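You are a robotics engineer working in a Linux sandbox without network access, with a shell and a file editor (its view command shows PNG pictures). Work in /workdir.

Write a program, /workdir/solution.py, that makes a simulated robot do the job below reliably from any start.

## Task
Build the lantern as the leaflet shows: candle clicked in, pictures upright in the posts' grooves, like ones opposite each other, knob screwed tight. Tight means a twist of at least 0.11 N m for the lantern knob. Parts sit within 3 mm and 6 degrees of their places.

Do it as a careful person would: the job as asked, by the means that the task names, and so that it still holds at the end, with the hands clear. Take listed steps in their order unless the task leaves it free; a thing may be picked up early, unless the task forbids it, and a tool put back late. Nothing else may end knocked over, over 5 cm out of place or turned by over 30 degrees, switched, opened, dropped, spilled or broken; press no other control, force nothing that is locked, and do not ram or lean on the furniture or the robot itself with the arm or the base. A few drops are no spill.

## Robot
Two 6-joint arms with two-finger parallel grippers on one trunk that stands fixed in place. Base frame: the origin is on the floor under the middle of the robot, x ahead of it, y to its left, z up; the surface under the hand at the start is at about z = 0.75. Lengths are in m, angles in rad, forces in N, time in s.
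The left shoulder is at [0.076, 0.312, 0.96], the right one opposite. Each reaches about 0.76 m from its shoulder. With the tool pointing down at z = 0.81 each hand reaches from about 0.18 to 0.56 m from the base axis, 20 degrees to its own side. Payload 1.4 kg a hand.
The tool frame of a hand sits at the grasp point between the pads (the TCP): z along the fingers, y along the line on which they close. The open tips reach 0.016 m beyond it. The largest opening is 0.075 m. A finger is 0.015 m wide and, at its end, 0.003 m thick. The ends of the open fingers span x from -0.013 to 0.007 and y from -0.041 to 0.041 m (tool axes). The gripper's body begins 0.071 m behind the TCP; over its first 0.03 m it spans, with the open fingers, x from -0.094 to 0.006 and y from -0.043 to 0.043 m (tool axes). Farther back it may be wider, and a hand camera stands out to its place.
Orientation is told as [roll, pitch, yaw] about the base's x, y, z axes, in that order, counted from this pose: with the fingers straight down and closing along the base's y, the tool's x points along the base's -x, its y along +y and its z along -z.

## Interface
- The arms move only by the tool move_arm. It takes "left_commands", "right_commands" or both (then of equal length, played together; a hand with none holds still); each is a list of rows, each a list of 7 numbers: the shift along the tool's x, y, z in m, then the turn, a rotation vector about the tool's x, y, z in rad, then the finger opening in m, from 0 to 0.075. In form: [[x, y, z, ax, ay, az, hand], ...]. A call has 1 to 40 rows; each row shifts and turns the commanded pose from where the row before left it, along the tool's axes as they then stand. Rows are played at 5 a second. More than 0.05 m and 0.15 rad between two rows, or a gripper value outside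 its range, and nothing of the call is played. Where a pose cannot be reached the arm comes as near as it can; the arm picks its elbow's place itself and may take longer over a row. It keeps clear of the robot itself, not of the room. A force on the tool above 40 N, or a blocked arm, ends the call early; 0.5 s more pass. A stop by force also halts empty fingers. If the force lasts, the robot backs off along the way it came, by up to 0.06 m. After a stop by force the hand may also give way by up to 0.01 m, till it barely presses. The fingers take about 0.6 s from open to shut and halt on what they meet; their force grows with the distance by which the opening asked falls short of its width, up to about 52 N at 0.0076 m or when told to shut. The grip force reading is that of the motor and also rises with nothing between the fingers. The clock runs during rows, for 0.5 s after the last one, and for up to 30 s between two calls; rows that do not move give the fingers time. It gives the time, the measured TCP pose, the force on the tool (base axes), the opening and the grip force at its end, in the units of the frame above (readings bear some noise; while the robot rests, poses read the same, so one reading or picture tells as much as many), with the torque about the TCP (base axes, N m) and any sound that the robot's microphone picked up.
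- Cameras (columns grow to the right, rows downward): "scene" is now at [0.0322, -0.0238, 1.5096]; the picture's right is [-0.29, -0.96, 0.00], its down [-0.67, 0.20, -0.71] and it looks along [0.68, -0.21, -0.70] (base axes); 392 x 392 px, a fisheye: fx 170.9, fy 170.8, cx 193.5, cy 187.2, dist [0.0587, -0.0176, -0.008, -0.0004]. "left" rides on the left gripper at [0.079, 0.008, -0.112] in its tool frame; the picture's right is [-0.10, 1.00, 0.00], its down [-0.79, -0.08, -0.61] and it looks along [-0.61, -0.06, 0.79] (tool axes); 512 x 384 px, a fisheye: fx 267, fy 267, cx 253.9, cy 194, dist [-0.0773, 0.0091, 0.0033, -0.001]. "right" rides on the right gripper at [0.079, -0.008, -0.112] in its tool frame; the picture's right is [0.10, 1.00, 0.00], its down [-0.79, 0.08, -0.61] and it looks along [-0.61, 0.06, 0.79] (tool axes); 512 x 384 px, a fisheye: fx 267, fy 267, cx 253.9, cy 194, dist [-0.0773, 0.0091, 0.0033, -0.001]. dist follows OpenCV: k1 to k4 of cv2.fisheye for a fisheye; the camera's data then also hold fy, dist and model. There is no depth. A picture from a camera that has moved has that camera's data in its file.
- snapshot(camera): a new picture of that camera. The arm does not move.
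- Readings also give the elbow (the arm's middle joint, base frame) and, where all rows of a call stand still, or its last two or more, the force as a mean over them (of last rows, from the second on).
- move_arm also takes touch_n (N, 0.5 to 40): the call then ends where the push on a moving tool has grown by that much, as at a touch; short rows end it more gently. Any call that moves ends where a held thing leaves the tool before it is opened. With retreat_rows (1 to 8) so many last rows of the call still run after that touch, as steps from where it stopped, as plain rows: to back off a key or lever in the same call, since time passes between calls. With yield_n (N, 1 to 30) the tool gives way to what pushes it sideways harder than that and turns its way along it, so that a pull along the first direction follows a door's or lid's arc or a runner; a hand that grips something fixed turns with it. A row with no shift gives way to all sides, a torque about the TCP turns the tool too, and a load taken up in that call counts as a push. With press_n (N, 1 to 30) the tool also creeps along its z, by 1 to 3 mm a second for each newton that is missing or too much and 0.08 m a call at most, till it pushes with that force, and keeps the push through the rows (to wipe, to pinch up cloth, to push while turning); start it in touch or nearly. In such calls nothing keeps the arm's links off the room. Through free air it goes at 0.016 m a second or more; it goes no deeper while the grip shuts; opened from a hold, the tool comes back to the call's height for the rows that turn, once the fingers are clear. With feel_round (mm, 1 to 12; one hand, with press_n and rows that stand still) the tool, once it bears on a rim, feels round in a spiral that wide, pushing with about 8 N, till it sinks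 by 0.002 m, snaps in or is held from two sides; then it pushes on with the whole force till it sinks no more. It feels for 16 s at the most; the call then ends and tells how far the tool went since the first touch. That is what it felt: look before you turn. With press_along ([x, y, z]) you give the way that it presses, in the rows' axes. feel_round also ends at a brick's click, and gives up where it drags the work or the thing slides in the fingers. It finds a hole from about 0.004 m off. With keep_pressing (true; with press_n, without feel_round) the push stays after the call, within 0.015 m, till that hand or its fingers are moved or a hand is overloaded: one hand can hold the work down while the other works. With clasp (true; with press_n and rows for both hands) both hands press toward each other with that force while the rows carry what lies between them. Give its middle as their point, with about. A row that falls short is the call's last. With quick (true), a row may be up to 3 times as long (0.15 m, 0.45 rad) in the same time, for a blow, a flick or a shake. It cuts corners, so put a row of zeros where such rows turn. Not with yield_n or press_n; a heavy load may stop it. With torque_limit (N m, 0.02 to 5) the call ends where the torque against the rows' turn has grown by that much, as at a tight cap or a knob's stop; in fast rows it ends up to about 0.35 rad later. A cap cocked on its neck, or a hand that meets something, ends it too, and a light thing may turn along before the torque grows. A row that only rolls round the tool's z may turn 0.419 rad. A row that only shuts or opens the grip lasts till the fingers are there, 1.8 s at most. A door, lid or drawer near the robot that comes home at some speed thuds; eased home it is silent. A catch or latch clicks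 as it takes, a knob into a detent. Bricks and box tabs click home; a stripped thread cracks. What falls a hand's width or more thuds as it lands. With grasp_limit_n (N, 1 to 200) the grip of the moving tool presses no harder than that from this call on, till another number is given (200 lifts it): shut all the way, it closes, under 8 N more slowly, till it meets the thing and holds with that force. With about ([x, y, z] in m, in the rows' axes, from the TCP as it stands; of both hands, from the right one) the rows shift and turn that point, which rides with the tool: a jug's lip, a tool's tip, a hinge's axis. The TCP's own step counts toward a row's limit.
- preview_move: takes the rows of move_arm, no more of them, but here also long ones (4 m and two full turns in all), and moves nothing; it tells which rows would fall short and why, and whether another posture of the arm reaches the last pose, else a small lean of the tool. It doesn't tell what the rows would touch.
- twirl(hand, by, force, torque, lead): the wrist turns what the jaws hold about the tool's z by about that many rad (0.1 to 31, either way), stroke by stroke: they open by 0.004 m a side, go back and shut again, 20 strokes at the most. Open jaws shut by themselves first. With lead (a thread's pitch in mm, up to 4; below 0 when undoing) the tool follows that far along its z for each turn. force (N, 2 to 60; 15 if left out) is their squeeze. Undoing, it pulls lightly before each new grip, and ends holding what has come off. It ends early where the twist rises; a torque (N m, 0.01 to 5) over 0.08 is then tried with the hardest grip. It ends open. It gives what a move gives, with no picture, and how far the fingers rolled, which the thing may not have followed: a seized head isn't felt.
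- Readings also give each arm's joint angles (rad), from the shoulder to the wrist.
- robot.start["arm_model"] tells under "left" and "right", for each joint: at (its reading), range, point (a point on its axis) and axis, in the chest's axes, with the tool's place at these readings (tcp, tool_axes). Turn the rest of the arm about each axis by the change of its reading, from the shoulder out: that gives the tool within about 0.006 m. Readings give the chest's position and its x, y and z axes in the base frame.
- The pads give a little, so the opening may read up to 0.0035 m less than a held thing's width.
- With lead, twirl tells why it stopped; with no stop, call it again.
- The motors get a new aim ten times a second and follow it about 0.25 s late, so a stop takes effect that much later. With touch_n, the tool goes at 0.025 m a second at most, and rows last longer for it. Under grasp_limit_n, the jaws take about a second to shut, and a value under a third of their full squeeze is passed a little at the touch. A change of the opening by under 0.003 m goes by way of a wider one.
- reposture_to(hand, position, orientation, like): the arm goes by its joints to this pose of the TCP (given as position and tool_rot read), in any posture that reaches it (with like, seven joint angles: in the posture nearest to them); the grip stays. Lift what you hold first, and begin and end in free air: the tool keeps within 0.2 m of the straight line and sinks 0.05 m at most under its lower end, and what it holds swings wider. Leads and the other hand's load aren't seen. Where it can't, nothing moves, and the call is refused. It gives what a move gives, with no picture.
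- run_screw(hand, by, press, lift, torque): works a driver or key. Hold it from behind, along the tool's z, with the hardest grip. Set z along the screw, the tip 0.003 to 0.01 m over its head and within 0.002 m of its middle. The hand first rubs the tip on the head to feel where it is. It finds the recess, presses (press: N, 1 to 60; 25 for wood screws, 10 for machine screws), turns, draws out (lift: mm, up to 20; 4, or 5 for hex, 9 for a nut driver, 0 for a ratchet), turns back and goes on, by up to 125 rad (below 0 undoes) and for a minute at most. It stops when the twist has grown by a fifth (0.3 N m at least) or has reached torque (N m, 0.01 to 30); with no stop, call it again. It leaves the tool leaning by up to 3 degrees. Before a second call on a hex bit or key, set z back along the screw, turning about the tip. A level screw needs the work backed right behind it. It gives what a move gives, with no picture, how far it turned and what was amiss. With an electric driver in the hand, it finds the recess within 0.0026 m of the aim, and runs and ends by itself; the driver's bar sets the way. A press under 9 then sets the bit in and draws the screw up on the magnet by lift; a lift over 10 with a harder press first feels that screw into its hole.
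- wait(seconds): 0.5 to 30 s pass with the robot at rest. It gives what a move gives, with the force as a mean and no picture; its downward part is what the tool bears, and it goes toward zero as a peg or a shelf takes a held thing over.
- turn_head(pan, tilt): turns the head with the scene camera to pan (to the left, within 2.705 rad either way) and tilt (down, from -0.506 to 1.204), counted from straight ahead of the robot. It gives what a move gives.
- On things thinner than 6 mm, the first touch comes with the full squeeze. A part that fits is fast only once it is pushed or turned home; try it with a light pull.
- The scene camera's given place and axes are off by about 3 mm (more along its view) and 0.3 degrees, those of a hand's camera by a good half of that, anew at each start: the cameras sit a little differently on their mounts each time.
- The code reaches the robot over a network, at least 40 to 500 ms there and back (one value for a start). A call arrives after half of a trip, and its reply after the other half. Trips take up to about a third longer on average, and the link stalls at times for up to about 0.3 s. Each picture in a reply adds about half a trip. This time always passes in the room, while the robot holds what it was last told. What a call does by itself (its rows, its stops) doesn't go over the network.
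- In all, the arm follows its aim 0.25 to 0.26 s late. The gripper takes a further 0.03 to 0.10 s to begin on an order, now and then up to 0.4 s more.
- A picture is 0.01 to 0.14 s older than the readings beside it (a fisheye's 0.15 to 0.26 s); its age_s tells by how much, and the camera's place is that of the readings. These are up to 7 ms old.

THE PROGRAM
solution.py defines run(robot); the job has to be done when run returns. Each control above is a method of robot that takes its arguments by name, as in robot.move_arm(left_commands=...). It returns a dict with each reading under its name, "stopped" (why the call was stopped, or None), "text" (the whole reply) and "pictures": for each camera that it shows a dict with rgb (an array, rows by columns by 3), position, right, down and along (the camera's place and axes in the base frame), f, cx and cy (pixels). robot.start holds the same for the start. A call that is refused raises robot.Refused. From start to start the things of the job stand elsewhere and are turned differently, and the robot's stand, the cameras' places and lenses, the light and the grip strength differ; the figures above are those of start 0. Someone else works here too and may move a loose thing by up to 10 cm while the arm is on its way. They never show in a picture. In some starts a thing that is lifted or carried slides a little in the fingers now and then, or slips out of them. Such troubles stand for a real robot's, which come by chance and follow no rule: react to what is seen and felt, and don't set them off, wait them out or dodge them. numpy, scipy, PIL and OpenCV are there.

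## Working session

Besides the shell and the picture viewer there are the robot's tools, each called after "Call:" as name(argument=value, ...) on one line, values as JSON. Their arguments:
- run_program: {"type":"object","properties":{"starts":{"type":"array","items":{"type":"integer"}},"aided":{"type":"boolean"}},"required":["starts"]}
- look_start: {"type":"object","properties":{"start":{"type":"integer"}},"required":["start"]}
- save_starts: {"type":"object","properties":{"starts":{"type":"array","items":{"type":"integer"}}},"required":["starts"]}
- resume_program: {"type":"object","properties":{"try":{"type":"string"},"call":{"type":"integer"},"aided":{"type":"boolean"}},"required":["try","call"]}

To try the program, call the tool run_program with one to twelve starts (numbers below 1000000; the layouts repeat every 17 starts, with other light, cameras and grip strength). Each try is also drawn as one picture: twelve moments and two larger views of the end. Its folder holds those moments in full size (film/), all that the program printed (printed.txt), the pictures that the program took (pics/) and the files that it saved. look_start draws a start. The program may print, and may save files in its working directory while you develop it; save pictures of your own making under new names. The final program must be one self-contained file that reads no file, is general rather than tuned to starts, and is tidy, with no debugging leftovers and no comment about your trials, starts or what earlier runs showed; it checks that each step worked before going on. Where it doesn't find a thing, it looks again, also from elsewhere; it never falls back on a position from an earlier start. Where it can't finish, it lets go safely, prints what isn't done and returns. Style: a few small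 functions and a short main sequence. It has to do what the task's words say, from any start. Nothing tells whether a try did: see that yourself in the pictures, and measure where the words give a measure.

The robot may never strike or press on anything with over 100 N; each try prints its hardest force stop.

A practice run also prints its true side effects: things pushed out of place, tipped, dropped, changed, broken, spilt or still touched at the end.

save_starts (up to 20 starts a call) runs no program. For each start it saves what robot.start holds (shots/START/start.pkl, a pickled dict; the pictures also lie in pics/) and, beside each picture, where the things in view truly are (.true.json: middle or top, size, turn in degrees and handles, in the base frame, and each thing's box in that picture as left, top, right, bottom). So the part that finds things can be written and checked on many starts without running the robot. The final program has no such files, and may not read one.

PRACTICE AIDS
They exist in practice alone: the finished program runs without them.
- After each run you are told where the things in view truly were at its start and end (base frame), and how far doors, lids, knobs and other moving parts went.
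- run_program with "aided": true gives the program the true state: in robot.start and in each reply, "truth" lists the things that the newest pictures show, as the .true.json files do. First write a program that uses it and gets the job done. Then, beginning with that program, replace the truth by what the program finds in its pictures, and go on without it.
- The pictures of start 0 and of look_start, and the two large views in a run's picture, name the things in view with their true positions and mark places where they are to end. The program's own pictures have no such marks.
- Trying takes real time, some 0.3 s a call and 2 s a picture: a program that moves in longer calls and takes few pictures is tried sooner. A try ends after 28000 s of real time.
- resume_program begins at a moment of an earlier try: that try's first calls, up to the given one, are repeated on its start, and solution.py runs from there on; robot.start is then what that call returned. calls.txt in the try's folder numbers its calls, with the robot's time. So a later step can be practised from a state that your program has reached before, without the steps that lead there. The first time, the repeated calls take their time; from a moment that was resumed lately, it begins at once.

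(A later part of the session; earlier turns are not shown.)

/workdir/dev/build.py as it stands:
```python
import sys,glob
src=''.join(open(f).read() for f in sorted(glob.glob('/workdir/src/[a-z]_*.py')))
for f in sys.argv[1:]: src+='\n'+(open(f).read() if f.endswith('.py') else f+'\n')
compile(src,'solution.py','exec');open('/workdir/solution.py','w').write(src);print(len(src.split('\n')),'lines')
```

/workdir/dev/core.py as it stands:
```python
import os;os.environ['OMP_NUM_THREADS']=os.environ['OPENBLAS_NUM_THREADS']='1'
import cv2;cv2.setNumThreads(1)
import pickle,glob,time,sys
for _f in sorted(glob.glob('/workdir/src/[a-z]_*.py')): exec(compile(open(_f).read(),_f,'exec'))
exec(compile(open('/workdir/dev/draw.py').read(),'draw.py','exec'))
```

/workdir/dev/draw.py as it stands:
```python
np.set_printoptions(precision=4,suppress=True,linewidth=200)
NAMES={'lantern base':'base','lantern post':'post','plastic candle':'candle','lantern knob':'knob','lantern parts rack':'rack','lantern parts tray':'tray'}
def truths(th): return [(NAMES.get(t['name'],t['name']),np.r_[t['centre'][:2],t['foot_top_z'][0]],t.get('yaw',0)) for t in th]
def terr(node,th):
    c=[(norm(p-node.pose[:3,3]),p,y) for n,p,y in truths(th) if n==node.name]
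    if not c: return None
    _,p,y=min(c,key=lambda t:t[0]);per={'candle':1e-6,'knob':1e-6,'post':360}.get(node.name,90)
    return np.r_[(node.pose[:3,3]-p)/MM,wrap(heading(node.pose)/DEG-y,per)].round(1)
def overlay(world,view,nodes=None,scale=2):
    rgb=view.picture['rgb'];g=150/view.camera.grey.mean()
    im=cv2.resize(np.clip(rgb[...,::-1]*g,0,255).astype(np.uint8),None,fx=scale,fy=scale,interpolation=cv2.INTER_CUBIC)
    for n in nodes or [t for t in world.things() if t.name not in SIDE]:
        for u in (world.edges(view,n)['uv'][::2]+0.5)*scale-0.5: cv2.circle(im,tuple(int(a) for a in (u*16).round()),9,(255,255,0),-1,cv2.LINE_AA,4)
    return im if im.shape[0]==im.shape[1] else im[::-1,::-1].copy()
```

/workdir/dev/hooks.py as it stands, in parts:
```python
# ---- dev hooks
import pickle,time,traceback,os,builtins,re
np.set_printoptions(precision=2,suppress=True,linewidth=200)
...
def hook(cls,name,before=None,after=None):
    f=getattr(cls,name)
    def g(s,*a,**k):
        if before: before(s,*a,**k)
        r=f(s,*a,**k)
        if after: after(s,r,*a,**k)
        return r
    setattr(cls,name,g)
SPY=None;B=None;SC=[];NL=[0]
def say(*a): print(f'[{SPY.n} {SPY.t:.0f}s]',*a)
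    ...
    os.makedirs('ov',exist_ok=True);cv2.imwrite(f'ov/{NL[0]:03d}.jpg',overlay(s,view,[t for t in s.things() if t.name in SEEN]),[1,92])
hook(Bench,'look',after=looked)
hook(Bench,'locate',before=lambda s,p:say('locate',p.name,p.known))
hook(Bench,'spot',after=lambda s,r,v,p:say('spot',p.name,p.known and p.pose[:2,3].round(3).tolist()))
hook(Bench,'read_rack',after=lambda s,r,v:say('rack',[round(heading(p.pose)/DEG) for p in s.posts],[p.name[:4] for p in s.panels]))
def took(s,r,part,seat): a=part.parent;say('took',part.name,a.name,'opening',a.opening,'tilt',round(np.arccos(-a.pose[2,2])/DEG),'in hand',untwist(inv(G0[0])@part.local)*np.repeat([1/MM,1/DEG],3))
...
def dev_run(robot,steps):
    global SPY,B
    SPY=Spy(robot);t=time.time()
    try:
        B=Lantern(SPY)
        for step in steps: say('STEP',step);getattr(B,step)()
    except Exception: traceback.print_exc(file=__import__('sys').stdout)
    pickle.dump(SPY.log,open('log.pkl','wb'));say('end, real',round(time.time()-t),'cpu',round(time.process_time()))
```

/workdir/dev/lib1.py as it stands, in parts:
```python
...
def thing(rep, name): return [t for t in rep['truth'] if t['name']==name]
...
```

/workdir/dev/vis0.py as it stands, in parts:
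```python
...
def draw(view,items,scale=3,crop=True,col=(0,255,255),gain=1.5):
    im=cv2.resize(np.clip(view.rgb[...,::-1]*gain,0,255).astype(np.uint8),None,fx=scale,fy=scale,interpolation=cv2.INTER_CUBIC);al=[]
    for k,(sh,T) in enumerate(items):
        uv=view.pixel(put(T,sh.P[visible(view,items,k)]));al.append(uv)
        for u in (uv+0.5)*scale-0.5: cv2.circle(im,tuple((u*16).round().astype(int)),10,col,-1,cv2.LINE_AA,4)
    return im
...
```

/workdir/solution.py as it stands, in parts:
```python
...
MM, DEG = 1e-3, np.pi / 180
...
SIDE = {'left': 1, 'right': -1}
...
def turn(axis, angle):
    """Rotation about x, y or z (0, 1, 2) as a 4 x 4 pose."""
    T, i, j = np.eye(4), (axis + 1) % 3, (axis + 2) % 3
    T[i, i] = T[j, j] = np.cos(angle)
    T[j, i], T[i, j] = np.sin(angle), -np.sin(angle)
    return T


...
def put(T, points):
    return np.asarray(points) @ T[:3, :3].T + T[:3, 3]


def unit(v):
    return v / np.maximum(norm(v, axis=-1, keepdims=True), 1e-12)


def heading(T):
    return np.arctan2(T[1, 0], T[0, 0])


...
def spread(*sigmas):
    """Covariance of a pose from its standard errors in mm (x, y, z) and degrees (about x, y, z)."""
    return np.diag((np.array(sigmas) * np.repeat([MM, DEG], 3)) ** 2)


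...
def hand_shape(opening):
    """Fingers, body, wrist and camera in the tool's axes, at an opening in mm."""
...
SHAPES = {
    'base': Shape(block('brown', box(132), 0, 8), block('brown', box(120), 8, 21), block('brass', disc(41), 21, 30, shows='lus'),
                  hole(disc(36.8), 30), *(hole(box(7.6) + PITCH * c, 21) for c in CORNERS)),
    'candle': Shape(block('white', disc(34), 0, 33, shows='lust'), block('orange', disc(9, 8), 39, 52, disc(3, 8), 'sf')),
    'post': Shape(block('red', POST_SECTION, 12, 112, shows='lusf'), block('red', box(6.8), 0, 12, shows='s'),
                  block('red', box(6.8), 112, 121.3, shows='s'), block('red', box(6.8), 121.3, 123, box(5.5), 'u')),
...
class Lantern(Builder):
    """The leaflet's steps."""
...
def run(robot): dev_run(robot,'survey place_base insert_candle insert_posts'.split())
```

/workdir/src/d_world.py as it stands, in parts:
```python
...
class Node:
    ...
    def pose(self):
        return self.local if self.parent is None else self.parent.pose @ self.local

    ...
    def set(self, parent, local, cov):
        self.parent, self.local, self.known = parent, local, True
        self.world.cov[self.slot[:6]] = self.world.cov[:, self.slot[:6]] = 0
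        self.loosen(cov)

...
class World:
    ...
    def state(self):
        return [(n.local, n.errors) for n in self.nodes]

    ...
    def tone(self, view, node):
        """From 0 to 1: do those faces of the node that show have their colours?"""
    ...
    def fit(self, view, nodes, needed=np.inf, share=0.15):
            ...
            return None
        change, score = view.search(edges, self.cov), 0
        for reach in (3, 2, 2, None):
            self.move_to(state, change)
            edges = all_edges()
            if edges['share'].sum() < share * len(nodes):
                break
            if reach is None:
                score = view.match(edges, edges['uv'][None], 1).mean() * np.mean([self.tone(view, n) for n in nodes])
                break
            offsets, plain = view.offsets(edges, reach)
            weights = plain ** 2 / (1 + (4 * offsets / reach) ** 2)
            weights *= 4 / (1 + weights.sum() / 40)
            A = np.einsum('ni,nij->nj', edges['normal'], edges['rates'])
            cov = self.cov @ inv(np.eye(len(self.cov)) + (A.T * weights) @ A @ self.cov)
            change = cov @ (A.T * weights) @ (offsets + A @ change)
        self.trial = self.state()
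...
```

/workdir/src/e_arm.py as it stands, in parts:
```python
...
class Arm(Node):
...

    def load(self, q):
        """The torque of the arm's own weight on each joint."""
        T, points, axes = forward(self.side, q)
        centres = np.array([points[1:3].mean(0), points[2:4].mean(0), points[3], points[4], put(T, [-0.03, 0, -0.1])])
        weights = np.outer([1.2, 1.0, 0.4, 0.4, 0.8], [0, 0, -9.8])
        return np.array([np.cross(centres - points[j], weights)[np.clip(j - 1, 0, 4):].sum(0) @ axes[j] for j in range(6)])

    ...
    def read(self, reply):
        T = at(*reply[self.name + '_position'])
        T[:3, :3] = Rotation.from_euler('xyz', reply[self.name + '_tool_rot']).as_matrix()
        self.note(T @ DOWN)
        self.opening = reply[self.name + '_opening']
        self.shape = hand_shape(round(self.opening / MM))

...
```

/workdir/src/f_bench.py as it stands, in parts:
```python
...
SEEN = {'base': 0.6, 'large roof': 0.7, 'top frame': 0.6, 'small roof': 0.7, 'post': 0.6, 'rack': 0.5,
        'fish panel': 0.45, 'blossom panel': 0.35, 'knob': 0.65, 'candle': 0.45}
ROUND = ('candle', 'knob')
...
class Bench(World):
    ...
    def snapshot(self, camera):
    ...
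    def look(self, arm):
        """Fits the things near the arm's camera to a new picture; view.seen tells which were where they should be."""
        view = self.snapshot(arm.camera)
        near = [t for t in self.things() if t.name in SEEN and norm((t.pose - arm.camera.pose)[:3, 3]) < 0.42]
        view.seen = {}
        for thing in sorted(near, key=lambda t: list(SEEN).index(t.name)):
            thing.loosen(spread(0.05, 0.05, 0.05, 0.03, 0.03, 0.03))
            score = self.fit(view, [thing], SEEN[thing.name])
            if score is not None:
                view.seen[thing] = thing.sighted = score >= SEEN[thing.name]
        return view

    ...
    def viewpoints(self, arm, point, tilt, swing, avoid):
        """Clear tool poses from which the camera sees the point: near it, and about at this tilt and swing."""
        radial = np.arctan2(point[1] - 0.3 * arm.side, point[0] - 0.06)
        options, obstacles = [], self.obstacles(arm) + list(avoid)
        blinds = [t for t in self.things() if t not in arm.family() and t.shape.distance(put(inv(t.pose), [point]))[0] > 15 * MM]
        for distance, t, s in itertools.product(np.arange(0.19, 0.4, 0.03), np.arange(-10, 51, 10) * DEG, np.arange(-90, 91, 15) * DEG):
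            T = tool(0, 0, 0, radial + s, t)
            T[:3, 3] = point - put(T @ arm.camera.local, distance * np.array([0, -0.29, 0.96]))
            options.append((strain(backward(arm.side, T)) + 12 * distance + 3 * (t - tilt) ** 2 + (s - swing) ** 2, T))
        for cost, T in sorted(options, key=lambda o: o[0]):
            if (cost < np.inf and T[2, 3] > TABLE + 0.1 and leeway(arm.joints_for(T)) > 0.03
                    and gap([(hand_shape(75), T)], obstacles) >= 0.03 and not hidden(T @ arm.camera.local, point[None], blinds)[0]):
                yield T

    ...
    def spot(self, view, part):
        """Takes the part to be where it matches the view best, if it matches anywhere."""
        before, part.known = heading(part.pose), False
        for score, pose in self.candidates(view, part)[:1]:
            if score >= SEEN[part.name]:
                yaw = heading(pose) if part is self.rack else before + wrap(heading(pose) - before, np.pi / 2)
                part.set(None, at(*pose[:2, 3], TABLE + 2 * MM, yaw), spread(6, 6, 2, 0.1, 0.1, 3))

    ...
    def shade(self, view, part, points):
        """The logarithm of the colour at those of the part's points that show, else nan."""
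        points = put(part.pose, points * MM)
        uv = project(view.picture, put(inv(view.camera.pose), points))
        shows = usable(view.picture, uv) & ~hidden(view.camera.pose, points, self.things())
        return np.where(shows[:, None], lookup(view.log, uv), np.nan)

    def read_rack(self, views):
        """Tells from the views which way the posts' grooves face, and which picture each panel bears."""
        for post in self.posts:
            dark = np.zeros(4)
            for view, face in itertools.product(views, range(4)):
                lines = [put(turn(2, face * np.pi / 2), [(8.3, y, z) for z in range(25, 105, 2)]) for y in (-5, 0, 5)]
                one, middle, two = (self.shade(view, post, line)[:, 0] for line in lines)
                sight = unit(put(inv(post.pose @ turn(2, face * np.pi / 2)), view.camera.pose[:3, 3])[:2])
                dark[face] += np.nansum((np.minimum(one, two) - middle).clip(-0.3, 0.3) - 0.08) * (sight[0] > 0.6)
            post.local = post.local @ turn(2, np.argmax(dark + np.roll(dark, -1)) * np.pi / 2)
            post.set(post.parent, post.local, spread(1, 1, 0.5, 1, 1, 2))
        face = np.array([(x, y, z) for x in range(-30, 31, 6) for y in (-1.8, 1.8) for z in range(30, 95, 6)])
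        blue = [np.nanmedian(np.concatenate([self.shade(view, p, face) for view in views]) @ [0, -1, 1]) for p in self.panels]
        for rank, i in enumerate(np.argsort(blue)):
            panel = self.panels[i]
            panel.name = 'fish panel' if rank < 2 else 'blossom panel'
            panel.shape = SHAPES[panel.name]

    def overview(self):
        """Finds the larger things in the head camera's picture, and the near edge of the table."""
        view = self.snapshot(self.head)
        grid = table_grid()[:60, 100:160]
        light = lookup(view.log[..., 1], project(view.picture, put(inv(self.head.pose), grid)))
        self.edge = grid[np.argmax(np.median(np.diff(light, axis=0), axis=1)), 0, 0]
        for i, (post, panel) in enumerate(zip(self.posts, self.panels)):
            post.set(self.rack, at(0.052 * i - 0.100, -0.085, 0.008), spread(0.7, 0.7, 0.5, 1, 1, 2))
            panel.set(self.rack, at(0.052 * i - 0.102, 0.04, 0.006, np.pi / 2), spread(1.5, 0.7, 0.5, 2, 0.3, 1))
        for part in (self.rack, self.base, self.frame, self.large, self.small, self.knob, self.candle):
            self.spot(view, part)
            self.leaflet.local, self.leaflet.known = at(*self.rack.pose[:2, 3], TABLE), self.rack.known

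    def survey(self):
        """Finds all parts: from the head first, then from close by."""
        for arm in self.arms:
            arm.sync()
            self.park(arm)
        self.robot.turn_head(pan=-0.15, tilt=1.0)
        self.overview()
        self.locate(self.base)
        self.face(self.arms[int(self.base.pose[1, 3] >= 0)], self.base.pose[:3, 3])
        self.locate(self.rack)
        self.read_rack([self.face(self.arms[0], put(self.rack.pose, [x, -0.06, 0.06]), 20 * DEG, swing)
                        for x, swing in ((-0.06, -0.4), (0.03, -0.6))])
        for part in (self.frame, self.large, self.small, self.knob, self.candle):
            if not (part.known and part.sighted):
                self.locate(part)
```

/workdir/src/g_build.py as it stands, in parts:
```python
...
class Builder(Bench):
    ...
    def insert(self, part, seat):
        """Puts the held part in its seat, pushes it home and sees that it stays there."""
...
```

View /workdir/dev/a.png

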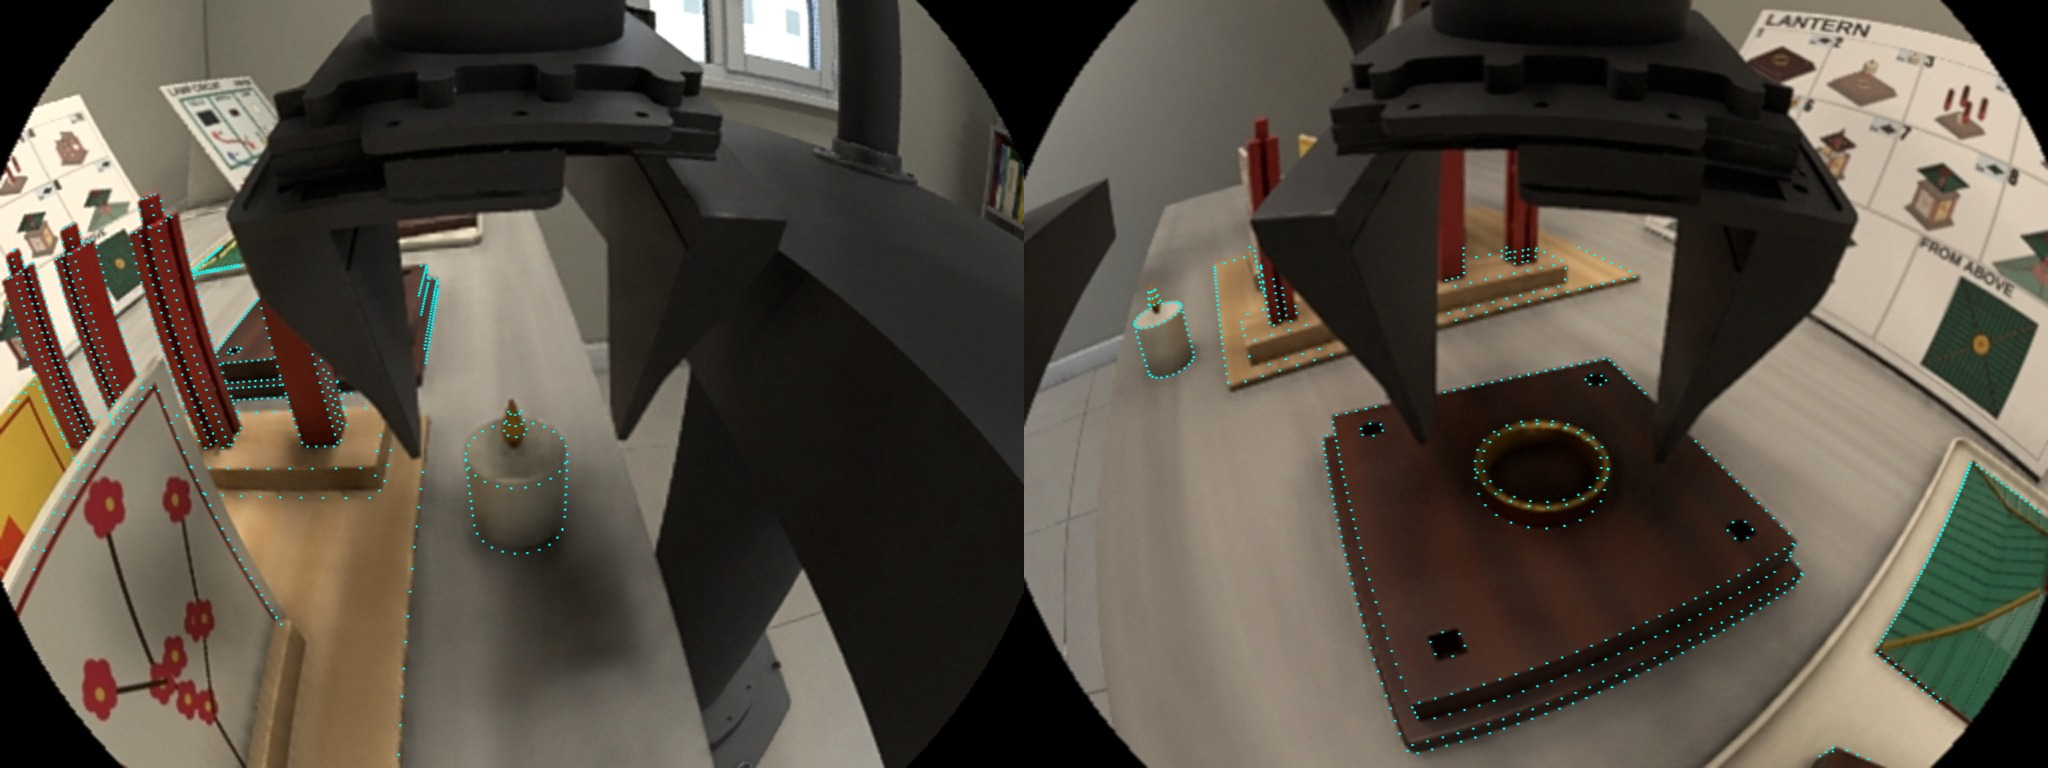

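```bash
cd /workdir; df -h /workdir | tail -1; ls runs/013_start1/pics | head -20 | tr '\n' ' '; python3 - <<'E'
import cv2,numpy as np
cv2.imwrite('/workdir/dev/a.png',np.hstack([cv2.imread(f'/workdir/runs/013_start1/ov/{i:03d}.jpg')[200:700,150:900] for i in(4,5)]))
E
```

```text
/dev/vda        252G  1.8G   80G   3% /
000_left.json 000_left.png 000_right.json 000_right.png 000_scene.json 000_scene.png 008_scene.json 008_scene.png 011_right.json 011_right.png 015_left.json 015_left.png 018_left.json 018_left.png 020_left.json 020_left.png 023_left.json 023_left.png 025_right.json 025_right.png 
```

View /workdir/dev/a.png

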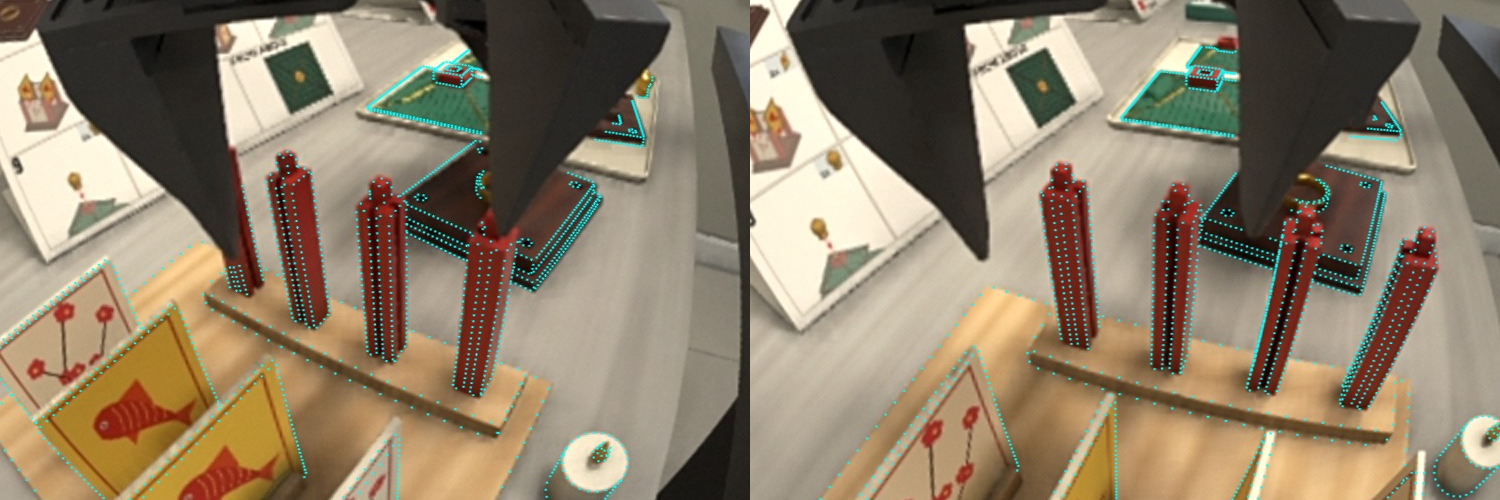

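```bash
cd /workdir; python3 - <<'E'
s=open('src/f_bench.py').read()
a=s.index("    def read_rack(");b=s.index("    def overview(")
s=s[:a]+'''    def grooves(self, view, post):
        """For each face of the post: how much the view speaks for a dark groove down its middle."""
        for k in range(4):
            face = turn(2, k * np.pi / 2)
            lines = [put(face, [(8.3, y, z) for z in range(25, 105, 2)]) for y in (-5, 0, 5)]
            one, middle, two = (self.shade(view, post, line)[:, 0] for line in lines)
            sight = unit(put(inv(post.pose @ face), view.camera.pose[:3, 3])[:2])
            yield np.nansum((np.minimum(one, two) - middle).clip(-0.1, 0.3) - 0.1) * (sight[0] > 0.6)

    def read_rack(self):
        """Looks which way the posts' grooves face, and which picture each panel bears."""
        arm, dark, blue = self.arms[0], 0, []
        face = np.array([(x, y, z) for x in range(-30, 31, 6) for y in (-1.8, 1.8) for z in range(30, 95, 6)])
        for x, direction in ((-0.06, -30), (0.03, -30), (-0.02, -65)):
            point = put(self.rack.pose, [x, -0.06, 0.07])
            view = self.face(arm, point, swing=direction * DEG - arm.bearing(point))
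            dark += np.array([list(self.grooves(view, post)) for post in self.posts])
            blue.append([self.shade(view, panel, face) @ [0, -1, 1] for panel in self.panels])
        for post, faces in zip(self.posts, dark):
            post.set(self.rack, post.local @ turn(2, np.argmax(faces + np.roll(faces, -1)) * np.pi / 2), spread(1, 1, 0.5, 1, 1, 2))
        for rank, i in enumerate(np.argsort(np.nanmedian(blue, axis=(0, 2)))):
            self.panels[i].name = 'fish panel' if rank < 2 else 'blossom panel'
            self.panels[i].shape = SHAPES[self.panels[i].name]

'''+s[b:]
a=s.index("        self.read_rack([");b=s.index("        for part in (self.frame, self.large, self.small, self.knob, self.candle):\n            if not")
s=s[:a]+"        self.read_rack()\n"+s[b:]
s=s.replace("""        radial = np.arctan2(point[1] - 0.3 * arm.side, point[0] - 0.06)
""","").replace("radial + s, t)","arm.bearing(point) + s, t)").replace("+ (s - swing) ** 2","+ 3 * (s - swing) ** 2")
s=s.replace("before, part.known = heading(part.pose), False","before, part.known, part.sighted = heading(part.pose), False, False")
s=s.replace("""                view.seen[thing] = thing.sighted = score >= SEEN[thing.name]
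""","""                view.seen[thing] = score >= SEEN[thing.name]
                thing.sighted |= view.seen[thing]
""")
s=s.replace("'knob': 0.65, 'candle': 0.45}","'knob': 0.6, 'candle': 0.35}")
open('src/f_bench.py','w').write(s)
s=open('src/e_arm.py').read()
s=s.replace("""    def load(self, q):""","""    def bearing(self, point):
        return np.arctan2(point[1] - 0.3 * self.side, point[0] - 0.06)

    def load(self, q):""")
open('src/e_arm.py','w').write(s)
s=open('src/d_world.py').read()
s=s.replace("np.mean([self.tone(view, n) for n in nodes])","np.mean([n.sighted or self.tone(view, n) for n in nodes])")
open('src/d_world.py','w').write(s)
s=open('dev/hooks.py').read()
s=s.replace("after=lambda s,r,v:say('rack'","after=lambda s,r:say('rack'")
s=s.replace("hook(Bench,'look',after=looked)","""def state(b):
    d=[]
    for n in b.nodes:
        e={k:v for k,v in n.__dict__.items() if k not in('world','robot','shape','parent','camera')};e['parent']=n.parent and b.nodes.index(n.parent);d.append(e)
    return dict(nodes=d,cov=b.cov.copy(),edge=b.edge,posts=[b.nodes.index(p) for p in b.posts],n=SPY.n,nl=NL[0])
def restore(b,st):
    for n,e in zip(b.nodes,st['nodes']):
        n.__dict__.update(e);n.parent=None if e['parent'] is None else b.nodes[e['parent']]
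        n.shape=hand_shape(round(n.opening/MM)) if n.name in SIDE else SHAPES.get(n.name)
    b.cov,b.edge,b.posts=st['cov'].copy(),st['edge'],[b.nodes[i] for i in st['posts']];NL[0]=st['nl']
def snapped(s,view,camera):
    os.makedirs('st',exist_ok=True)
    if camera is not s.head: pickle.dump((state(s),camera.parent.name,view.picture,SPY.truth),open(f'st/{NL[0]+1:03d}.pkl','wb'))
hook(Bench,'snapshot',after=snapped)
hook(Bench,'look',after=looked)""")
s=s.replace("""        B=Lantern(SPY)
        for step in steps: say('STEP',step);getattr(B,step)()""","""        if CK: SPY.start=pickle.load(open('/workdir/shots/0/start.pkl','rb')) if 0 else START0()
        B=Lantern(SPY)
        if CK: st=pickle.loads(zlib.decompress(base64.b85decode(CK)));restore(B,st);SPY.n=st['n']
        for step in steps: say('STEP',step);pickle.dump(state(B),open(f'ck_{step}.pkl','wb'));getattr(B,step)()
        pickle.dump(state(B),open('ck_end.pkl','wb'))""")
s=s.replace("        if CK: SPY.start=pickle.load(open('/workdir/shots/0/start.pkl','rb')) if 0 else START0()\n","        if CK: SPY.start=dict(robot.wait(seconds=0.5),pictures={h:robot.snapshot(camera=h)['pictures'][h] for h in SIDE})\n")
s=s.replace("import pickle,time","CK=None\nimport zlib,base64,pickle,time").replace("SPY.n=st['n']","SPY.n=st['n']+3")
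open('dev/hooks.py','w').write(s)
E
cat > dev/b.sh <<'E'
# usage: b.sh "steps" [checkpoint.pkl]
cd /workdir; python3 dev/build.py dev/draw.py dev/hooks.py "def run(robot): dev_run(robot,'$1'.split())"
[ -n "$2" ] && python3 -c "
import zlib,base64,pickle
d=open('$2','rb').read();open('solution.py','a').write('CK='+repr(base64.b85encode(zlib.compress(d)))+'\n');print('resume at call',pickle.loads(d)['n'])"
true
E
sh dev/b.sh "survey place_base insert_candle insert_posts"
```

```text
1237 lines
```

Call:
run_program(starts=[1])

```text
start 1: the program ran to its end; ended at 429 s after 242 calls; force stops 0; side effects: nl post2 is still touched; picture: runs/014_start1/film.png
truly, at the start (base frame, m): lantern base middle [0.355, -0.03, 0.765], turned 79.0 degrees; lantern post middle [0.308, 0.148, 0.819], turned -91.0 degrees; lantern post middle [0.36, 0.147, 0.819], turned 89.0 degrees; lantern post middle [0.412, 0.146, 0.819], turned -1.0 degrees; lantern post middle [0.464, 0.145, 0.819], turned 179.0 degrees; blossom panel middle [0.308, 0.273, 0.806], turned -91.0 degrees; fish panel middle [0.36, 0.272, 0.806], turned -91.0 degrees; blossom panel middle [0.464, 0.27, 0.806], turned -91.0 degrees; fish panel middle [0.412, 0.271, 0.806], turned -91.0 degrees; top frame middle [0.318, -0.254, 0.798], turned -167.0 degrees; large roof middle [0.474, -0.22, 0.772], turned -90.0 degrees; small roof middle [0.474, -0.37, 0.769], turned -90.0 degrees; plastic candle middle [0.231, 0.179, 0.776], turned -180.0 degrees; lantern knob middle [0.262, -0.362, 0.773], turned -116.0 degrees; lantern parts rack middle [0.409, 0.231, 0.76], turned -91.0 degrees; lantern parts tray middle [0.4, -0.28, 0.755], turned -90.0 degrees
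truly, at the end (base frame, m): lantern base middle [0.32, 0.037, 0.765], turned 90.0 degrees; lantern post middle [0.308, 0.148, 0.819], turned -91.0 degrees; lantern post middle [0.366, -0.009, 0.822], turned 91.0 degrees; lantern post middle [0.274, -0.01, 0.838], turned 1.0 degrees; lantern post middle [0.464, 0.145, 0.819], turned 179.0 degrees; blossom panel middle [0.308, 0.273, 0.806], turned -91.0 degrees; fish panel middle [0.36, 0.272, 0.806], turned -91.0 degrees; blossom panel middle [0.464, 0.27, 0.806], turned -91.0 degrees; fish panel middle [0.412, 0.271, 0.806], turned -91.0 degrees; top frame middle [0.318, -0.254, 0.798], turned -167.0 degrees; large roof middle [0.474, -0.22, 0.772], turned -90.0 degrees; small roof middle [0.474, -0.37, 0.769], turned -90.0 degrees; plastic candle middle [0.32, 0.037, 0.798], turned -121.0 degrees; lantern knob middle [0.262, -0.362, 0.773], turned -116.0 degrees; lantern parts tray middle [0.4, -0.28, 0.755], turned -90.0 degrees; lantern parts rack middle [0.409, 0.231, 0.76], turned -91.0 degrees
 None t: 410.9 left_position: [0.2608, -0.0145, 0.889] left_tool_rot: [-0.058, -0.448, 0.01] left_wrist_force: [0.9, 0.8, 1.5] left_torque: [0.03, 0.05, -0.07] left_opening: 0.0152 left_grasp_force: 51.6 left_joint angles: [1.066, 0.272, 0.0, 1.883, 0.709, 1.932, 1.012] left_elbow: [0.1045, 0.2212, 1.2136
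the left arm was stopped: out of reach
[228 414s] look 67 right bas0.75 lar1.23 pos0.86 pos0.88 can0.79
   STOP move_arm None t: 415.0 left_position: [0.2622, -0.0136, 0.8869] left_tool_rot: [-0.056, -0.445, 0.018] left_wrist_force: [-1.0, 2.1, -0.8] left_torque: [0.04, -0.04, -0.01] left_opening: 0.0152 left_grasp_force: 51.7 left_joint angles: [1.061, 0.278, 0.0, 1.885, 0.707, 1.93, 1.016] left_elbow: [0.1055, 0.2196, 1.
the left arm was stopped: out of reach
[232 418s] look 68 right bas0.73 lar1.23 pos0.85 pos0.90 can0.78
[234 419s] look 69 left bas0.90 top0.90 pos1.02 pos0.93 pos0.98 rac0.57 fis0.75 blo0.64 can0.78
   STOP move_arm None t: 421.4 left_position: [0.2627, -0.0158, 0.882] left_tool_rot: [-0.052, -0.438, 0.016] left_wrist_force: [-0.5, 0.6, 0.6] left_torque: [0.0, 0.04, -0.02] left_opening: 0.0152 left_grasp_force: 51.6 left_joint angles: [1.061, 0.297, 0.0, 1.878, 0.7, 1.927, 1.018] left_elbow: [0.1084, 0.2174, 1.2144]
the left arm was stopped: out of reach
[238 424s] look 70 right bas0.75 lar1.22 pos0.86 pos0.81 can0.81
[240 426s] look 71 left bas0.91 top0.90 pos1.01 pos0.96 pos0.96 rac0.57 fis0.75 blo0.64 can0.80
   STOP move_arm None t: 428.0 left_position: [0.2627, -0.0159, 0.8844] left_tool_rot: [-0.054, -0.436, 0.024] left_wrist_force: [1.5, -2.1, 1.8] left_torque: [0.03, 0.03, 0.04] left_opening: 0.0152 left_grasp_force: 52.3 left_joint angles: [1.061, 0.297, 0.0, 1.869, 0.712, 1.927, 1.026] left_elbow: [0.1071, 0.2169, 1.21
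the left arm was stopped: out of reach
Traceback (most recent call last):
  File "solution.py", line 1231, in dev_run
    for step in steps: say('STEP',step);pickle.dump(state(B),open(f'ck_{step}.pkl','wb'));getattr(B,step)()
                                                                                          ~~~~~~~~~~~~~~~^^
  File "solution.py", line 1128, in insert_posts
    self.attempt(self.posts[k], Seat(self.base, POST_PLACES[k]), self.insert)
    ~~~~~~~~~~~~^^^^^^^^^^^^^^^^^^^^^^^^^^^^^^^^^^^^^^^^^^^^^^^^^^^^^^^^^^^^^
  File "solution.py", line 1081, in attempt
    raise Failed(f'the {part.name} is not in its place')
<run_path>.Failed: the post is not in its place
[242 429s] end, real 737 cpu 65
```

```bash
cd /workdir; sed -n 9,200p runs/014_start1/printed.txt | sed -E 's/ (rac|fis|blo|lar|top|sma|kno)[0-9.]+( |$)/ /g;s/ (rac|fis|blo|lar|top|sma|kno)[0-9.]+( |$)/ /g' | cut -c1-130 | head -110; grep -m1 -o "left hand.*" runs/014_start1/calls.txt; tail -3 runs/014_start1/calls.txt | cut -c1-600
```

```text
[6 18s] locate base True
[8 32s] look 1 right bas0.93 pos1.15 can0.74
[10 41s] look 2 left bas0.84 pos0.87 pos0.88 pos0.86 pos1.08 blo0.59
[10 41s] locate rack True
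[12 46s] look 3 left bas0.87 pos0.70 pos0.97 pos0.92 pos0.67 blo0.49 
[14 49s] look 4 left bas0.85 pos0.63 pos0.96 pos0.76 pos0.90 blo0.57 can1.01
[16 52s] look 5 left bas0.85 pos0.74 pos1.00 pos0.95 pos0.72 blo0.60
[18 55s] look 6 left bas0.85 pos0.74 pos1.07 pos0.95 pos0.64 blo0.67 can0.76
[18 55s] rack [-92, 87, 0, 178] ['blos', 'fish', 'fish', 'blos']
[18 55s] locate top frame True
[20 59s] look 7 right bas0.89 kno0.79
[20 59s] STEP place_base
[20 59s] TAKE base [0.356, -0.03, 0.75]
[22 66s] look 8 right bas0.88 can0.75
[24 68s] look 9 right bas0.90 can0.74
[34 84s] look 10 right bas0.84 can0.47
[34 84s] took base right opening 0.0411 tilt 18 in hand [-0.9  -1.94 -0.14 -0.36 -0.2   0.06]
[36 86s] look 11 right bas0.82 can0.74
[40 94s] release [ 0.    0.    0.52  0.    0.09 -0.  ] [0.4, -1.1, 6.8]
[44 99s] look 12 right bas0.86 pos0.92 pos0.94 can0.73
[44 99s] STEP insert_candle
[44 99s] TAKE candle [0.231, 0.181, 0.751]
[48 117s] look 13 left bas0.75 pos0.96 pos1.02 pos1.07 pos1.01 can0.54
[50 120s] look 14 left bas0.73 pos1.05 pos1.02 pos1.04 can0.59
[54 125s] look 15 left bas0.83 pos0.93 pos1.04 pos0.98 pos1.06 can0.61
[54 125s] took candle left opening 0.0323 tilt 20 in hand [-0.12 -0.51  0.05  1.94 -0.05  0.01]
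[56 135s] look 16 right bas0.80 pos0.98 pos1.04 pos0.93 can0.54
[58 143s] look 17 left bas0.86 pos0.93 pos0.90 pos0.74 pos1.05 rac0.44! can0.73
[61 147s] look 18 right bas0.79 pos0.97 can0.76
[62 147s] look 19 left bas0.85 pos0.91 pos0.90 pos0.71 pos1.06 rac0.50! can0.71
[69 160s] look 20 right bas0.80 pos0.99 can0.75
[70 160s] look 21 left bas0.85 pos0.93 pos0.89 pos0.72 pos1.07 rac0.41! can0.73
[78 175s] look 22 right bas0.79 pos0.99 can0.74
[79 175s] look 23 left bas0.84 pos0.93 pos0.88 pos0.73 pos1.05 rac0.43! fis0.00! can0.73
[84 183s] look 24 right bas0.79 pos0.99 can0.74
[85 183s] look 25 left bas0.84 pos0.93 pos0.88 pos0.73 pos1.06 rac0.42! can0.73
[85 183s] aligned 11.5 [0. 0.] [-0.84 -0.31 11.14  0.09 -0.05 -0.15]
[85 183s]   at [-0.84 -0.31 11.14  0.09 -0.05 -0.15]
[86 186s]   at [-0.33 -0.    1.61  0.21 -0.12 -0.13]
   SOUND heard: snap
[88 189s] release [ 0.2   2.76 -1.23  0.67  0.04 -0.07] [1.0, -0.6, 17.6]
[92 194s] look 26 left bas0.89 pos0.86 pos0.84 pos0.70 pos1.02 blo0.58 can0.68
[93 194s] look 27 right bas0.79 pos0.99 pos0.90 can0.63
[93 194s] INSERTED candle [-0.36 -0.48  0.64  0.07  0.41  0.72]
[93 194s] STEP insert_posts
[93 194s] TAKE post [0.36, 0.148, 0.758]
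[95 205s] look 28 left bas0.90 pos1.01 pos0.98 pos1.15 pos1.00 blo0.59 can1.03
[97 207s] look 29 left bas0.87 pos1.21 pos0.92 pos0.94 blo0.55 can1.02
[101 212s] look 30 left bas0.90 pos0.96 pos1.00 blo0.52 can1.02
[101 212s] took post left opening 0.0154 tilt 24 in hand [ 1.38 -0.23 -1.14 -0.28 -0.88 -0.19]
[103 216s] look 31 right bas0.81 can0.88
[105 221s] look 32 left bas1.07 pos1.08 pos1.04 pos0.96 pos1.01 can1.00
[113 235s] look 33 right bas0.78 pos0.85 can0.83
[114 235s] look 34 left bas1.07 pos1.10 pos1.01 pos0.97 pos1.01 can0.97
[122 250s] look 35 right bas0.77 pos0.91 can0.86
[123 250s] look 36 left bas1.08 pos1.09 pos0.99 pos0.97 pos1.03 can0.92
[127 257s] look 37 right bas0.78 pos0.93 can0.85
[128 257s] look 38 left bas1.08 pos1.09 pos1.01 pos0.97 pos1.02 can0.94
[134 268s] look 39 right bas0.79 pos0.89 can0.79
[135 268s] look 40 left bas1.08 pos1.10 pos1.07 pos0.97 pos1.01 can0.98
[135 268s] aligned 14.5 [0. 0.] [ 0.31 -1.   14.93 -0.1  -0.01  0.39]
[135 268s]   at [ 0.31 -1.   14.93 -0.1  -0.01  0.39]
[136 271s]   at [ 0.36 -0.35 10.27  0.   -0.1   0.34]
[138 272s] look 41 left bas1.08 pos1.08 pos1.04 pos0.97 pos1.02 can0.94
[141 277s] look 42 right bas0.78 pos0.91 can0.84
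[142 277s] look 43 left bas1.07 pos1.10 pos1.07 pos0.97 pos1.02 can0.95
[149 290s] look 44 right bas0.77 pos0.91 can0.85
[150 290s] look 45 left bas1.07 pos1.11 pos1.07 pos0.98 pos1.01 can0.97
[150 290s] aligned 14.5 [-0.  0.] [ 0.1  -0.13 14.45  0.05  0.04 -0.25]
[150 290s]   at [ 0.1  -0.13 14.45  0.05  0.04 -0.25]
[151 294s]   at [-0.51 -0.14  9.97 -0.08  0.12 -0.18]
[153 295s] look 46 left bas1.07 pos1.09 pos1.04 pos0.97 pos1.02 can0.96
[155 298s] look 47 right bas0.78 pos0.92 can0.83
[156 298s] look 48 left bas1.07 pos1.11 pos1.08 pos0.97 pos1.01 can1.00
[164 313s] look 49 right bas0.78 pos0.91 can0.84
[165 313s] look 50 left bas1.09 pos1.10 pos1.05 pos0.98 pos1.03 can0.93
[173 327s] look 51 right bas0.77 pos0.93 can0.86
[174 327s] look 52 left bas1.09 pos1.08 pos1.04 pos0.99 pos1.03 can0.93
[182 342s] look 53 right bas0.77 pos0.90 can0.87
[183 342s] look 54 left bas1.07 pos1.07 pos1.04 pos0.99 pos1.03 can0.92
[183 342s] aligned 14.5 [ 0.04 -0.45] [ 0.86  0.25 14.38  0.21 -0.15  0.05]
[183 342s]   at [ 0.86  0.25 14.38  0.21 -0.15  0.05]
[184 346s]   at [ 1.94  0.72 11.28  0.23 -0.23  0.02]
[186 347s] look 55 left bas1.08 pos1.08 pos1.05 pos0.98 pos1.02 can0.95
[194 361s] look 56 right bas0.78 pos0.89 can0.85
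[195 361s] look 57 left bas1.07 pos1.09 pos1.06 pos0.99 pos1.02 can0.95
[195 361s] aligned 14.5 [0.39 0.51] [ 0.2   0.9  14.79  0.44 -0.07 -0.19]
[195 361s]   at [ 0.2   0.9  14.79  0.44 -0.07 -0.19]
[196 364s]   at [-0.49  0.5   4.54  0.31 -0.03 -0.17]
[198 368s] release [0.48 0.7  0.34 0.31 0.13 0.15] [0.1, -0.9, 6.0]
[202 372s] look 58 left bas1.09 pos1.06 pos0.97 pos0.98 pos1.00 can0.93
[203 372s] look 59 right bas0.76 pos0.85 can0.82
[203 372s] INSERTED post [-0.34 -0.35  0.87  0.67  0.1  -0.34]
[203 372s] TAKE post [0.413, 0.148, 0.757]
[205 378s] look 60 left bas0.96 pos0.98 pos1.05 pos0.98 blo0.72 can1.08
[207 380s] look 61 left bas0.93 pos0.98 pos1.17 pos0.96 blo0.69 can1.07
[211 386s] look 62 left bas0.94 pos0.94 pos1.08 blo0.68 can1.04
[211 386s] took post left opening 0.0153 tilt 24 in hand [-1.23  0.25 -0.2   0.26  0.93 -0.35]
[213 390s] look 63 right bas0.78 pos0.83 can0.92
[215 396s] look 64 left bas0.90 pos1.02 pos0.93 pos0.98 can0.79
   STOP move_arm None t: 398.5 left_position: [0.2628, -0.0133, 0.8815] left_tool_rot: [-0.052, -0.445, 0.0] left_wrist_force: [1.
the left arm was stopped: out of reach
[219 401s] look 65 right bas0.75 pos0.85 pos0.81 can0.82
[221 403s] look 66 left bas0.90 pos1.01 pos0.94 pos0.99 can0.79
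   STOP move_arm None t: 410.9 left_position: [0.2608, -0.0145, 0.889] left_tool_rot: [-0.058, -0.448, 0.01] left_wrist_force: [0.
the left arm was stopped: out of reach
[228 414s] look 67 right bas0.75 pos0.86 pos0.88 can0.79
   STOP move_arm None t: 415.0 left_position: [0.2622, -0.0136, 0.8869] left_tool_rot: [-0.056, -0.445, 0.018] left_wrist_force: [
the left arm was stopped: out of reach
[232 418s] look 68 right bas0.73 pos0.85 pos0.90 can0.78
240 425.9 s snapshot
241 428.0 s move_arm
242 428.9 s reposture_to
```

```bash
cd /workdir; grep -m1 STOP runs/014_start1/printed.txt | cut -c1-100; cat > /tmp/d.py <<'E'
import sys;sys.path.insert(0,'/workdir/dev')
from core import *
np.set_printoptions(precision=1,floatmode='fixed')
L=pickle.load(open('/workdir/runs/014_start1/log.pkl','rb'))
p=None
for n,nm,aim,q,c,way,f in L:
    if nm=='left' and 105<=n<=150:
        if p is None: p=q
        print(n,'aim-q',(aim-q)*1e3,'q-q0',(q-p)*1e3,'way',''.join('+' if w>0 else '-' for w in way))
E
python3 /tmp/d.py
```

```text
   STOP move_arm None t: 398.5 left_position: [0.2628, -0.0133, 0.8815] left_tool_rot: [-0.052, -0.4
106 aim-q [ 9.2 16.4 10.5 -3.3 20.3 18.9] q-q0 [0.0 0.0 0.0 0.0 0.0 0.0] way +++-++
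107 aim-q [ 6.9 18.9  7.9 -6.7 16.2 15.2] q-q0 [3.6 1.5 3.3 5.8 5.8 3.8] way +++-++
108 aim-q [ 4.7 20.3 11.0 -9.7 14.2  9.2] q-q0 [ 4.4  2.4 -0.9  6.6  5.3  7.3] way +++-++
109 aim-q [ 3.6 22.2  8.0 -3.8 16.6 13.3] q-q0 [ 3.5  2.4  3.8 -2.0  0.9 -1.8] way +++-++
110 aim-q [ 2.9 21.5  8.5 -4.5 17.2 11.8] q-q0 [2.9 5.2 1.5 2.3 1.3 1.0] way +++-++
111 aim-q [ 2.3 19.5 11.5 -8.0 15.2 10.4] q-q0 [ 2.8  7.3 -1.8  6.4  4.1  1.7] way +++-++
112 aim-q [  3.0  14.2   9.9 -11.3  14.8  14.0] q-q0 [ 1.5 11.4  1.8  7.6  3.3 -3.0] way +++-++
115 aim-q [  5.7   6.9  15.9 -17.3  17.7  14.1] q-q0 [ 4.1 10.8  1.6  9.3  7.6  5.0] way +++-++
116 aim-q [  7.2  11.4  19.6 -14.3  16.8  14.0] q-q0 [ 4.6  0.3  1.6  1.2 10.4  5.5] way +++-++
117 aim-q [  8.8  12.4  23.0 -15.3  16.4  14.2] q-q0 [ 4.6  1.0  1.4  2.7 10.7  5.3] way +++-++
118 aim-q [ 9.8 13.0 20.0 -8.4 17.7 12.9] q-q0 [ 5.3  1.6  8.0 -4.8  9.2  6.8] way +++-++
119 aim-q [  6.9  14.6  19.5 -15.0  13.8   9.0] q-q0 [ 9.2  1.0  7.0  6.4 14.0  9.7] way +++-++
120 aim-q [  5.6  13.0  21.1 -15.8  13.8  14.7] q-q0 [ 8.9  4.4  4.3  3.9 11.5  0.8] way +++-++
121 aim-q [ 6.1 11.8 17.7 -8.0 17.4 19.0] q-q0 [ 6.9  5.2  8.3 -5.4  7.3 -0.5] way +++-++
124 aim-q [  6.0  10.5  13.1 -11.5  19.5  15.8] q-q0 [6.9 6.2 8.8 6.9 8.1 8.5] way +++-++
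125 aim-q [  4.6  12.0  20.5 -11.2  17.3  12.3] q-q0 [ 8.1  4.0 -2.8  5.5 12.7 10.7] way +++-++
126 aim-q [ 3.6 12.5 16.8 -8.2 15.5 12.3] q-q0 [ 8.2  4.6  4.5  2.2 13.7  7.7] way +++-++
129 aim-q [ 3.9 11.6 14.4 -4.7 16.3 15.8] q-q0 [ 8.5  4.2  6.8  1.1 12.8  3.8] way +++-++
130 aim-q [  3.4  10.9  16.6 -12.6  11.2  11.0] q-q0 [ 9.0  4.6  2.3 12.1 18.0 10.8] way +++-++
131 aim-q [ 3.4 11.2 17.8 -7.0 12.6 12.1] q-q0 [ 8.5  4.2  1.6  1.8 13.2  6.9] way +++-++
132 aim-q [  4.9  10.3  21.2 -11.3  13.9  17.0] q-q0 [ 6.9  5.4 -1.1  8.5 11.9  1.8] way +++-++
133 aim-q [  3.8  11.1  20.5 -10.9  10.3  10.6] q-q0 [ 9.0  4.4  2.2  5.7 16.4 11.4] way +++-++
136 aim-q [  3.7  17.1  37.4 -35.2  10.4   9.5] q-q0 [ 9.1 11.7  9.4 -5.8 16.4 12.5] way +++-++
137 aim-q [  5.6 -25.6  -4.9  10.8  10.8   9.7] q-q0 [ 7.2  8.4 -1.5 15.7 15.9 12.3] way +--+++
139 aim-q [  3.7   9.6  21.0 -12.4  11.4  11.6] q-q0 [ 9.7  5.1 -0.8 13.7 16.9  7.5] way +++-++
140 aim-q [  3.3   8.4  24.1 -12.7  11.7  13.0] q-q0 [ 9.9  5.6 -3.5 12.6 16.7  5.8] way +++-++
143 aim-q [  4.8   8.9  24.8 -17.9  11.0  14.5] q-q0 [ 8.7  5.9 -2.2 16.7 16.2  6.6] way +++-++
144 aim-q [  4.1   9.1  26.0 -17.9  11.2   9.3] q-q0 [10.3  5.9 -2.5 12.7 15.7 13.0] way +++-++
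145 aim-q [  4.6   9.5  25.6 -19.7  12.6  10.5] q-q0 [ 9.6  6.0 -1.2 13.4 14.4  8.5] way +++-++
146 aim-q [ 4.2 10.4 20.4 -7.2 14.0 12.8] q-q0 [10.3  5.6  4.0 -0.8 14.1  6.1] way +++-++
147 aim-q [  3.4  11.3  22.7 -13.5  10.2   6.6] q-q0 [10.9  5.9 -2.4 13.7 19.4 13.7] way +++-++
148 aim-q [ 4.2 13.6 17.7 -6.8 13.1 13.4] q-q0 [ 9.5  5.0  2.7  4.9 14.5  3.0] way +++-++
```

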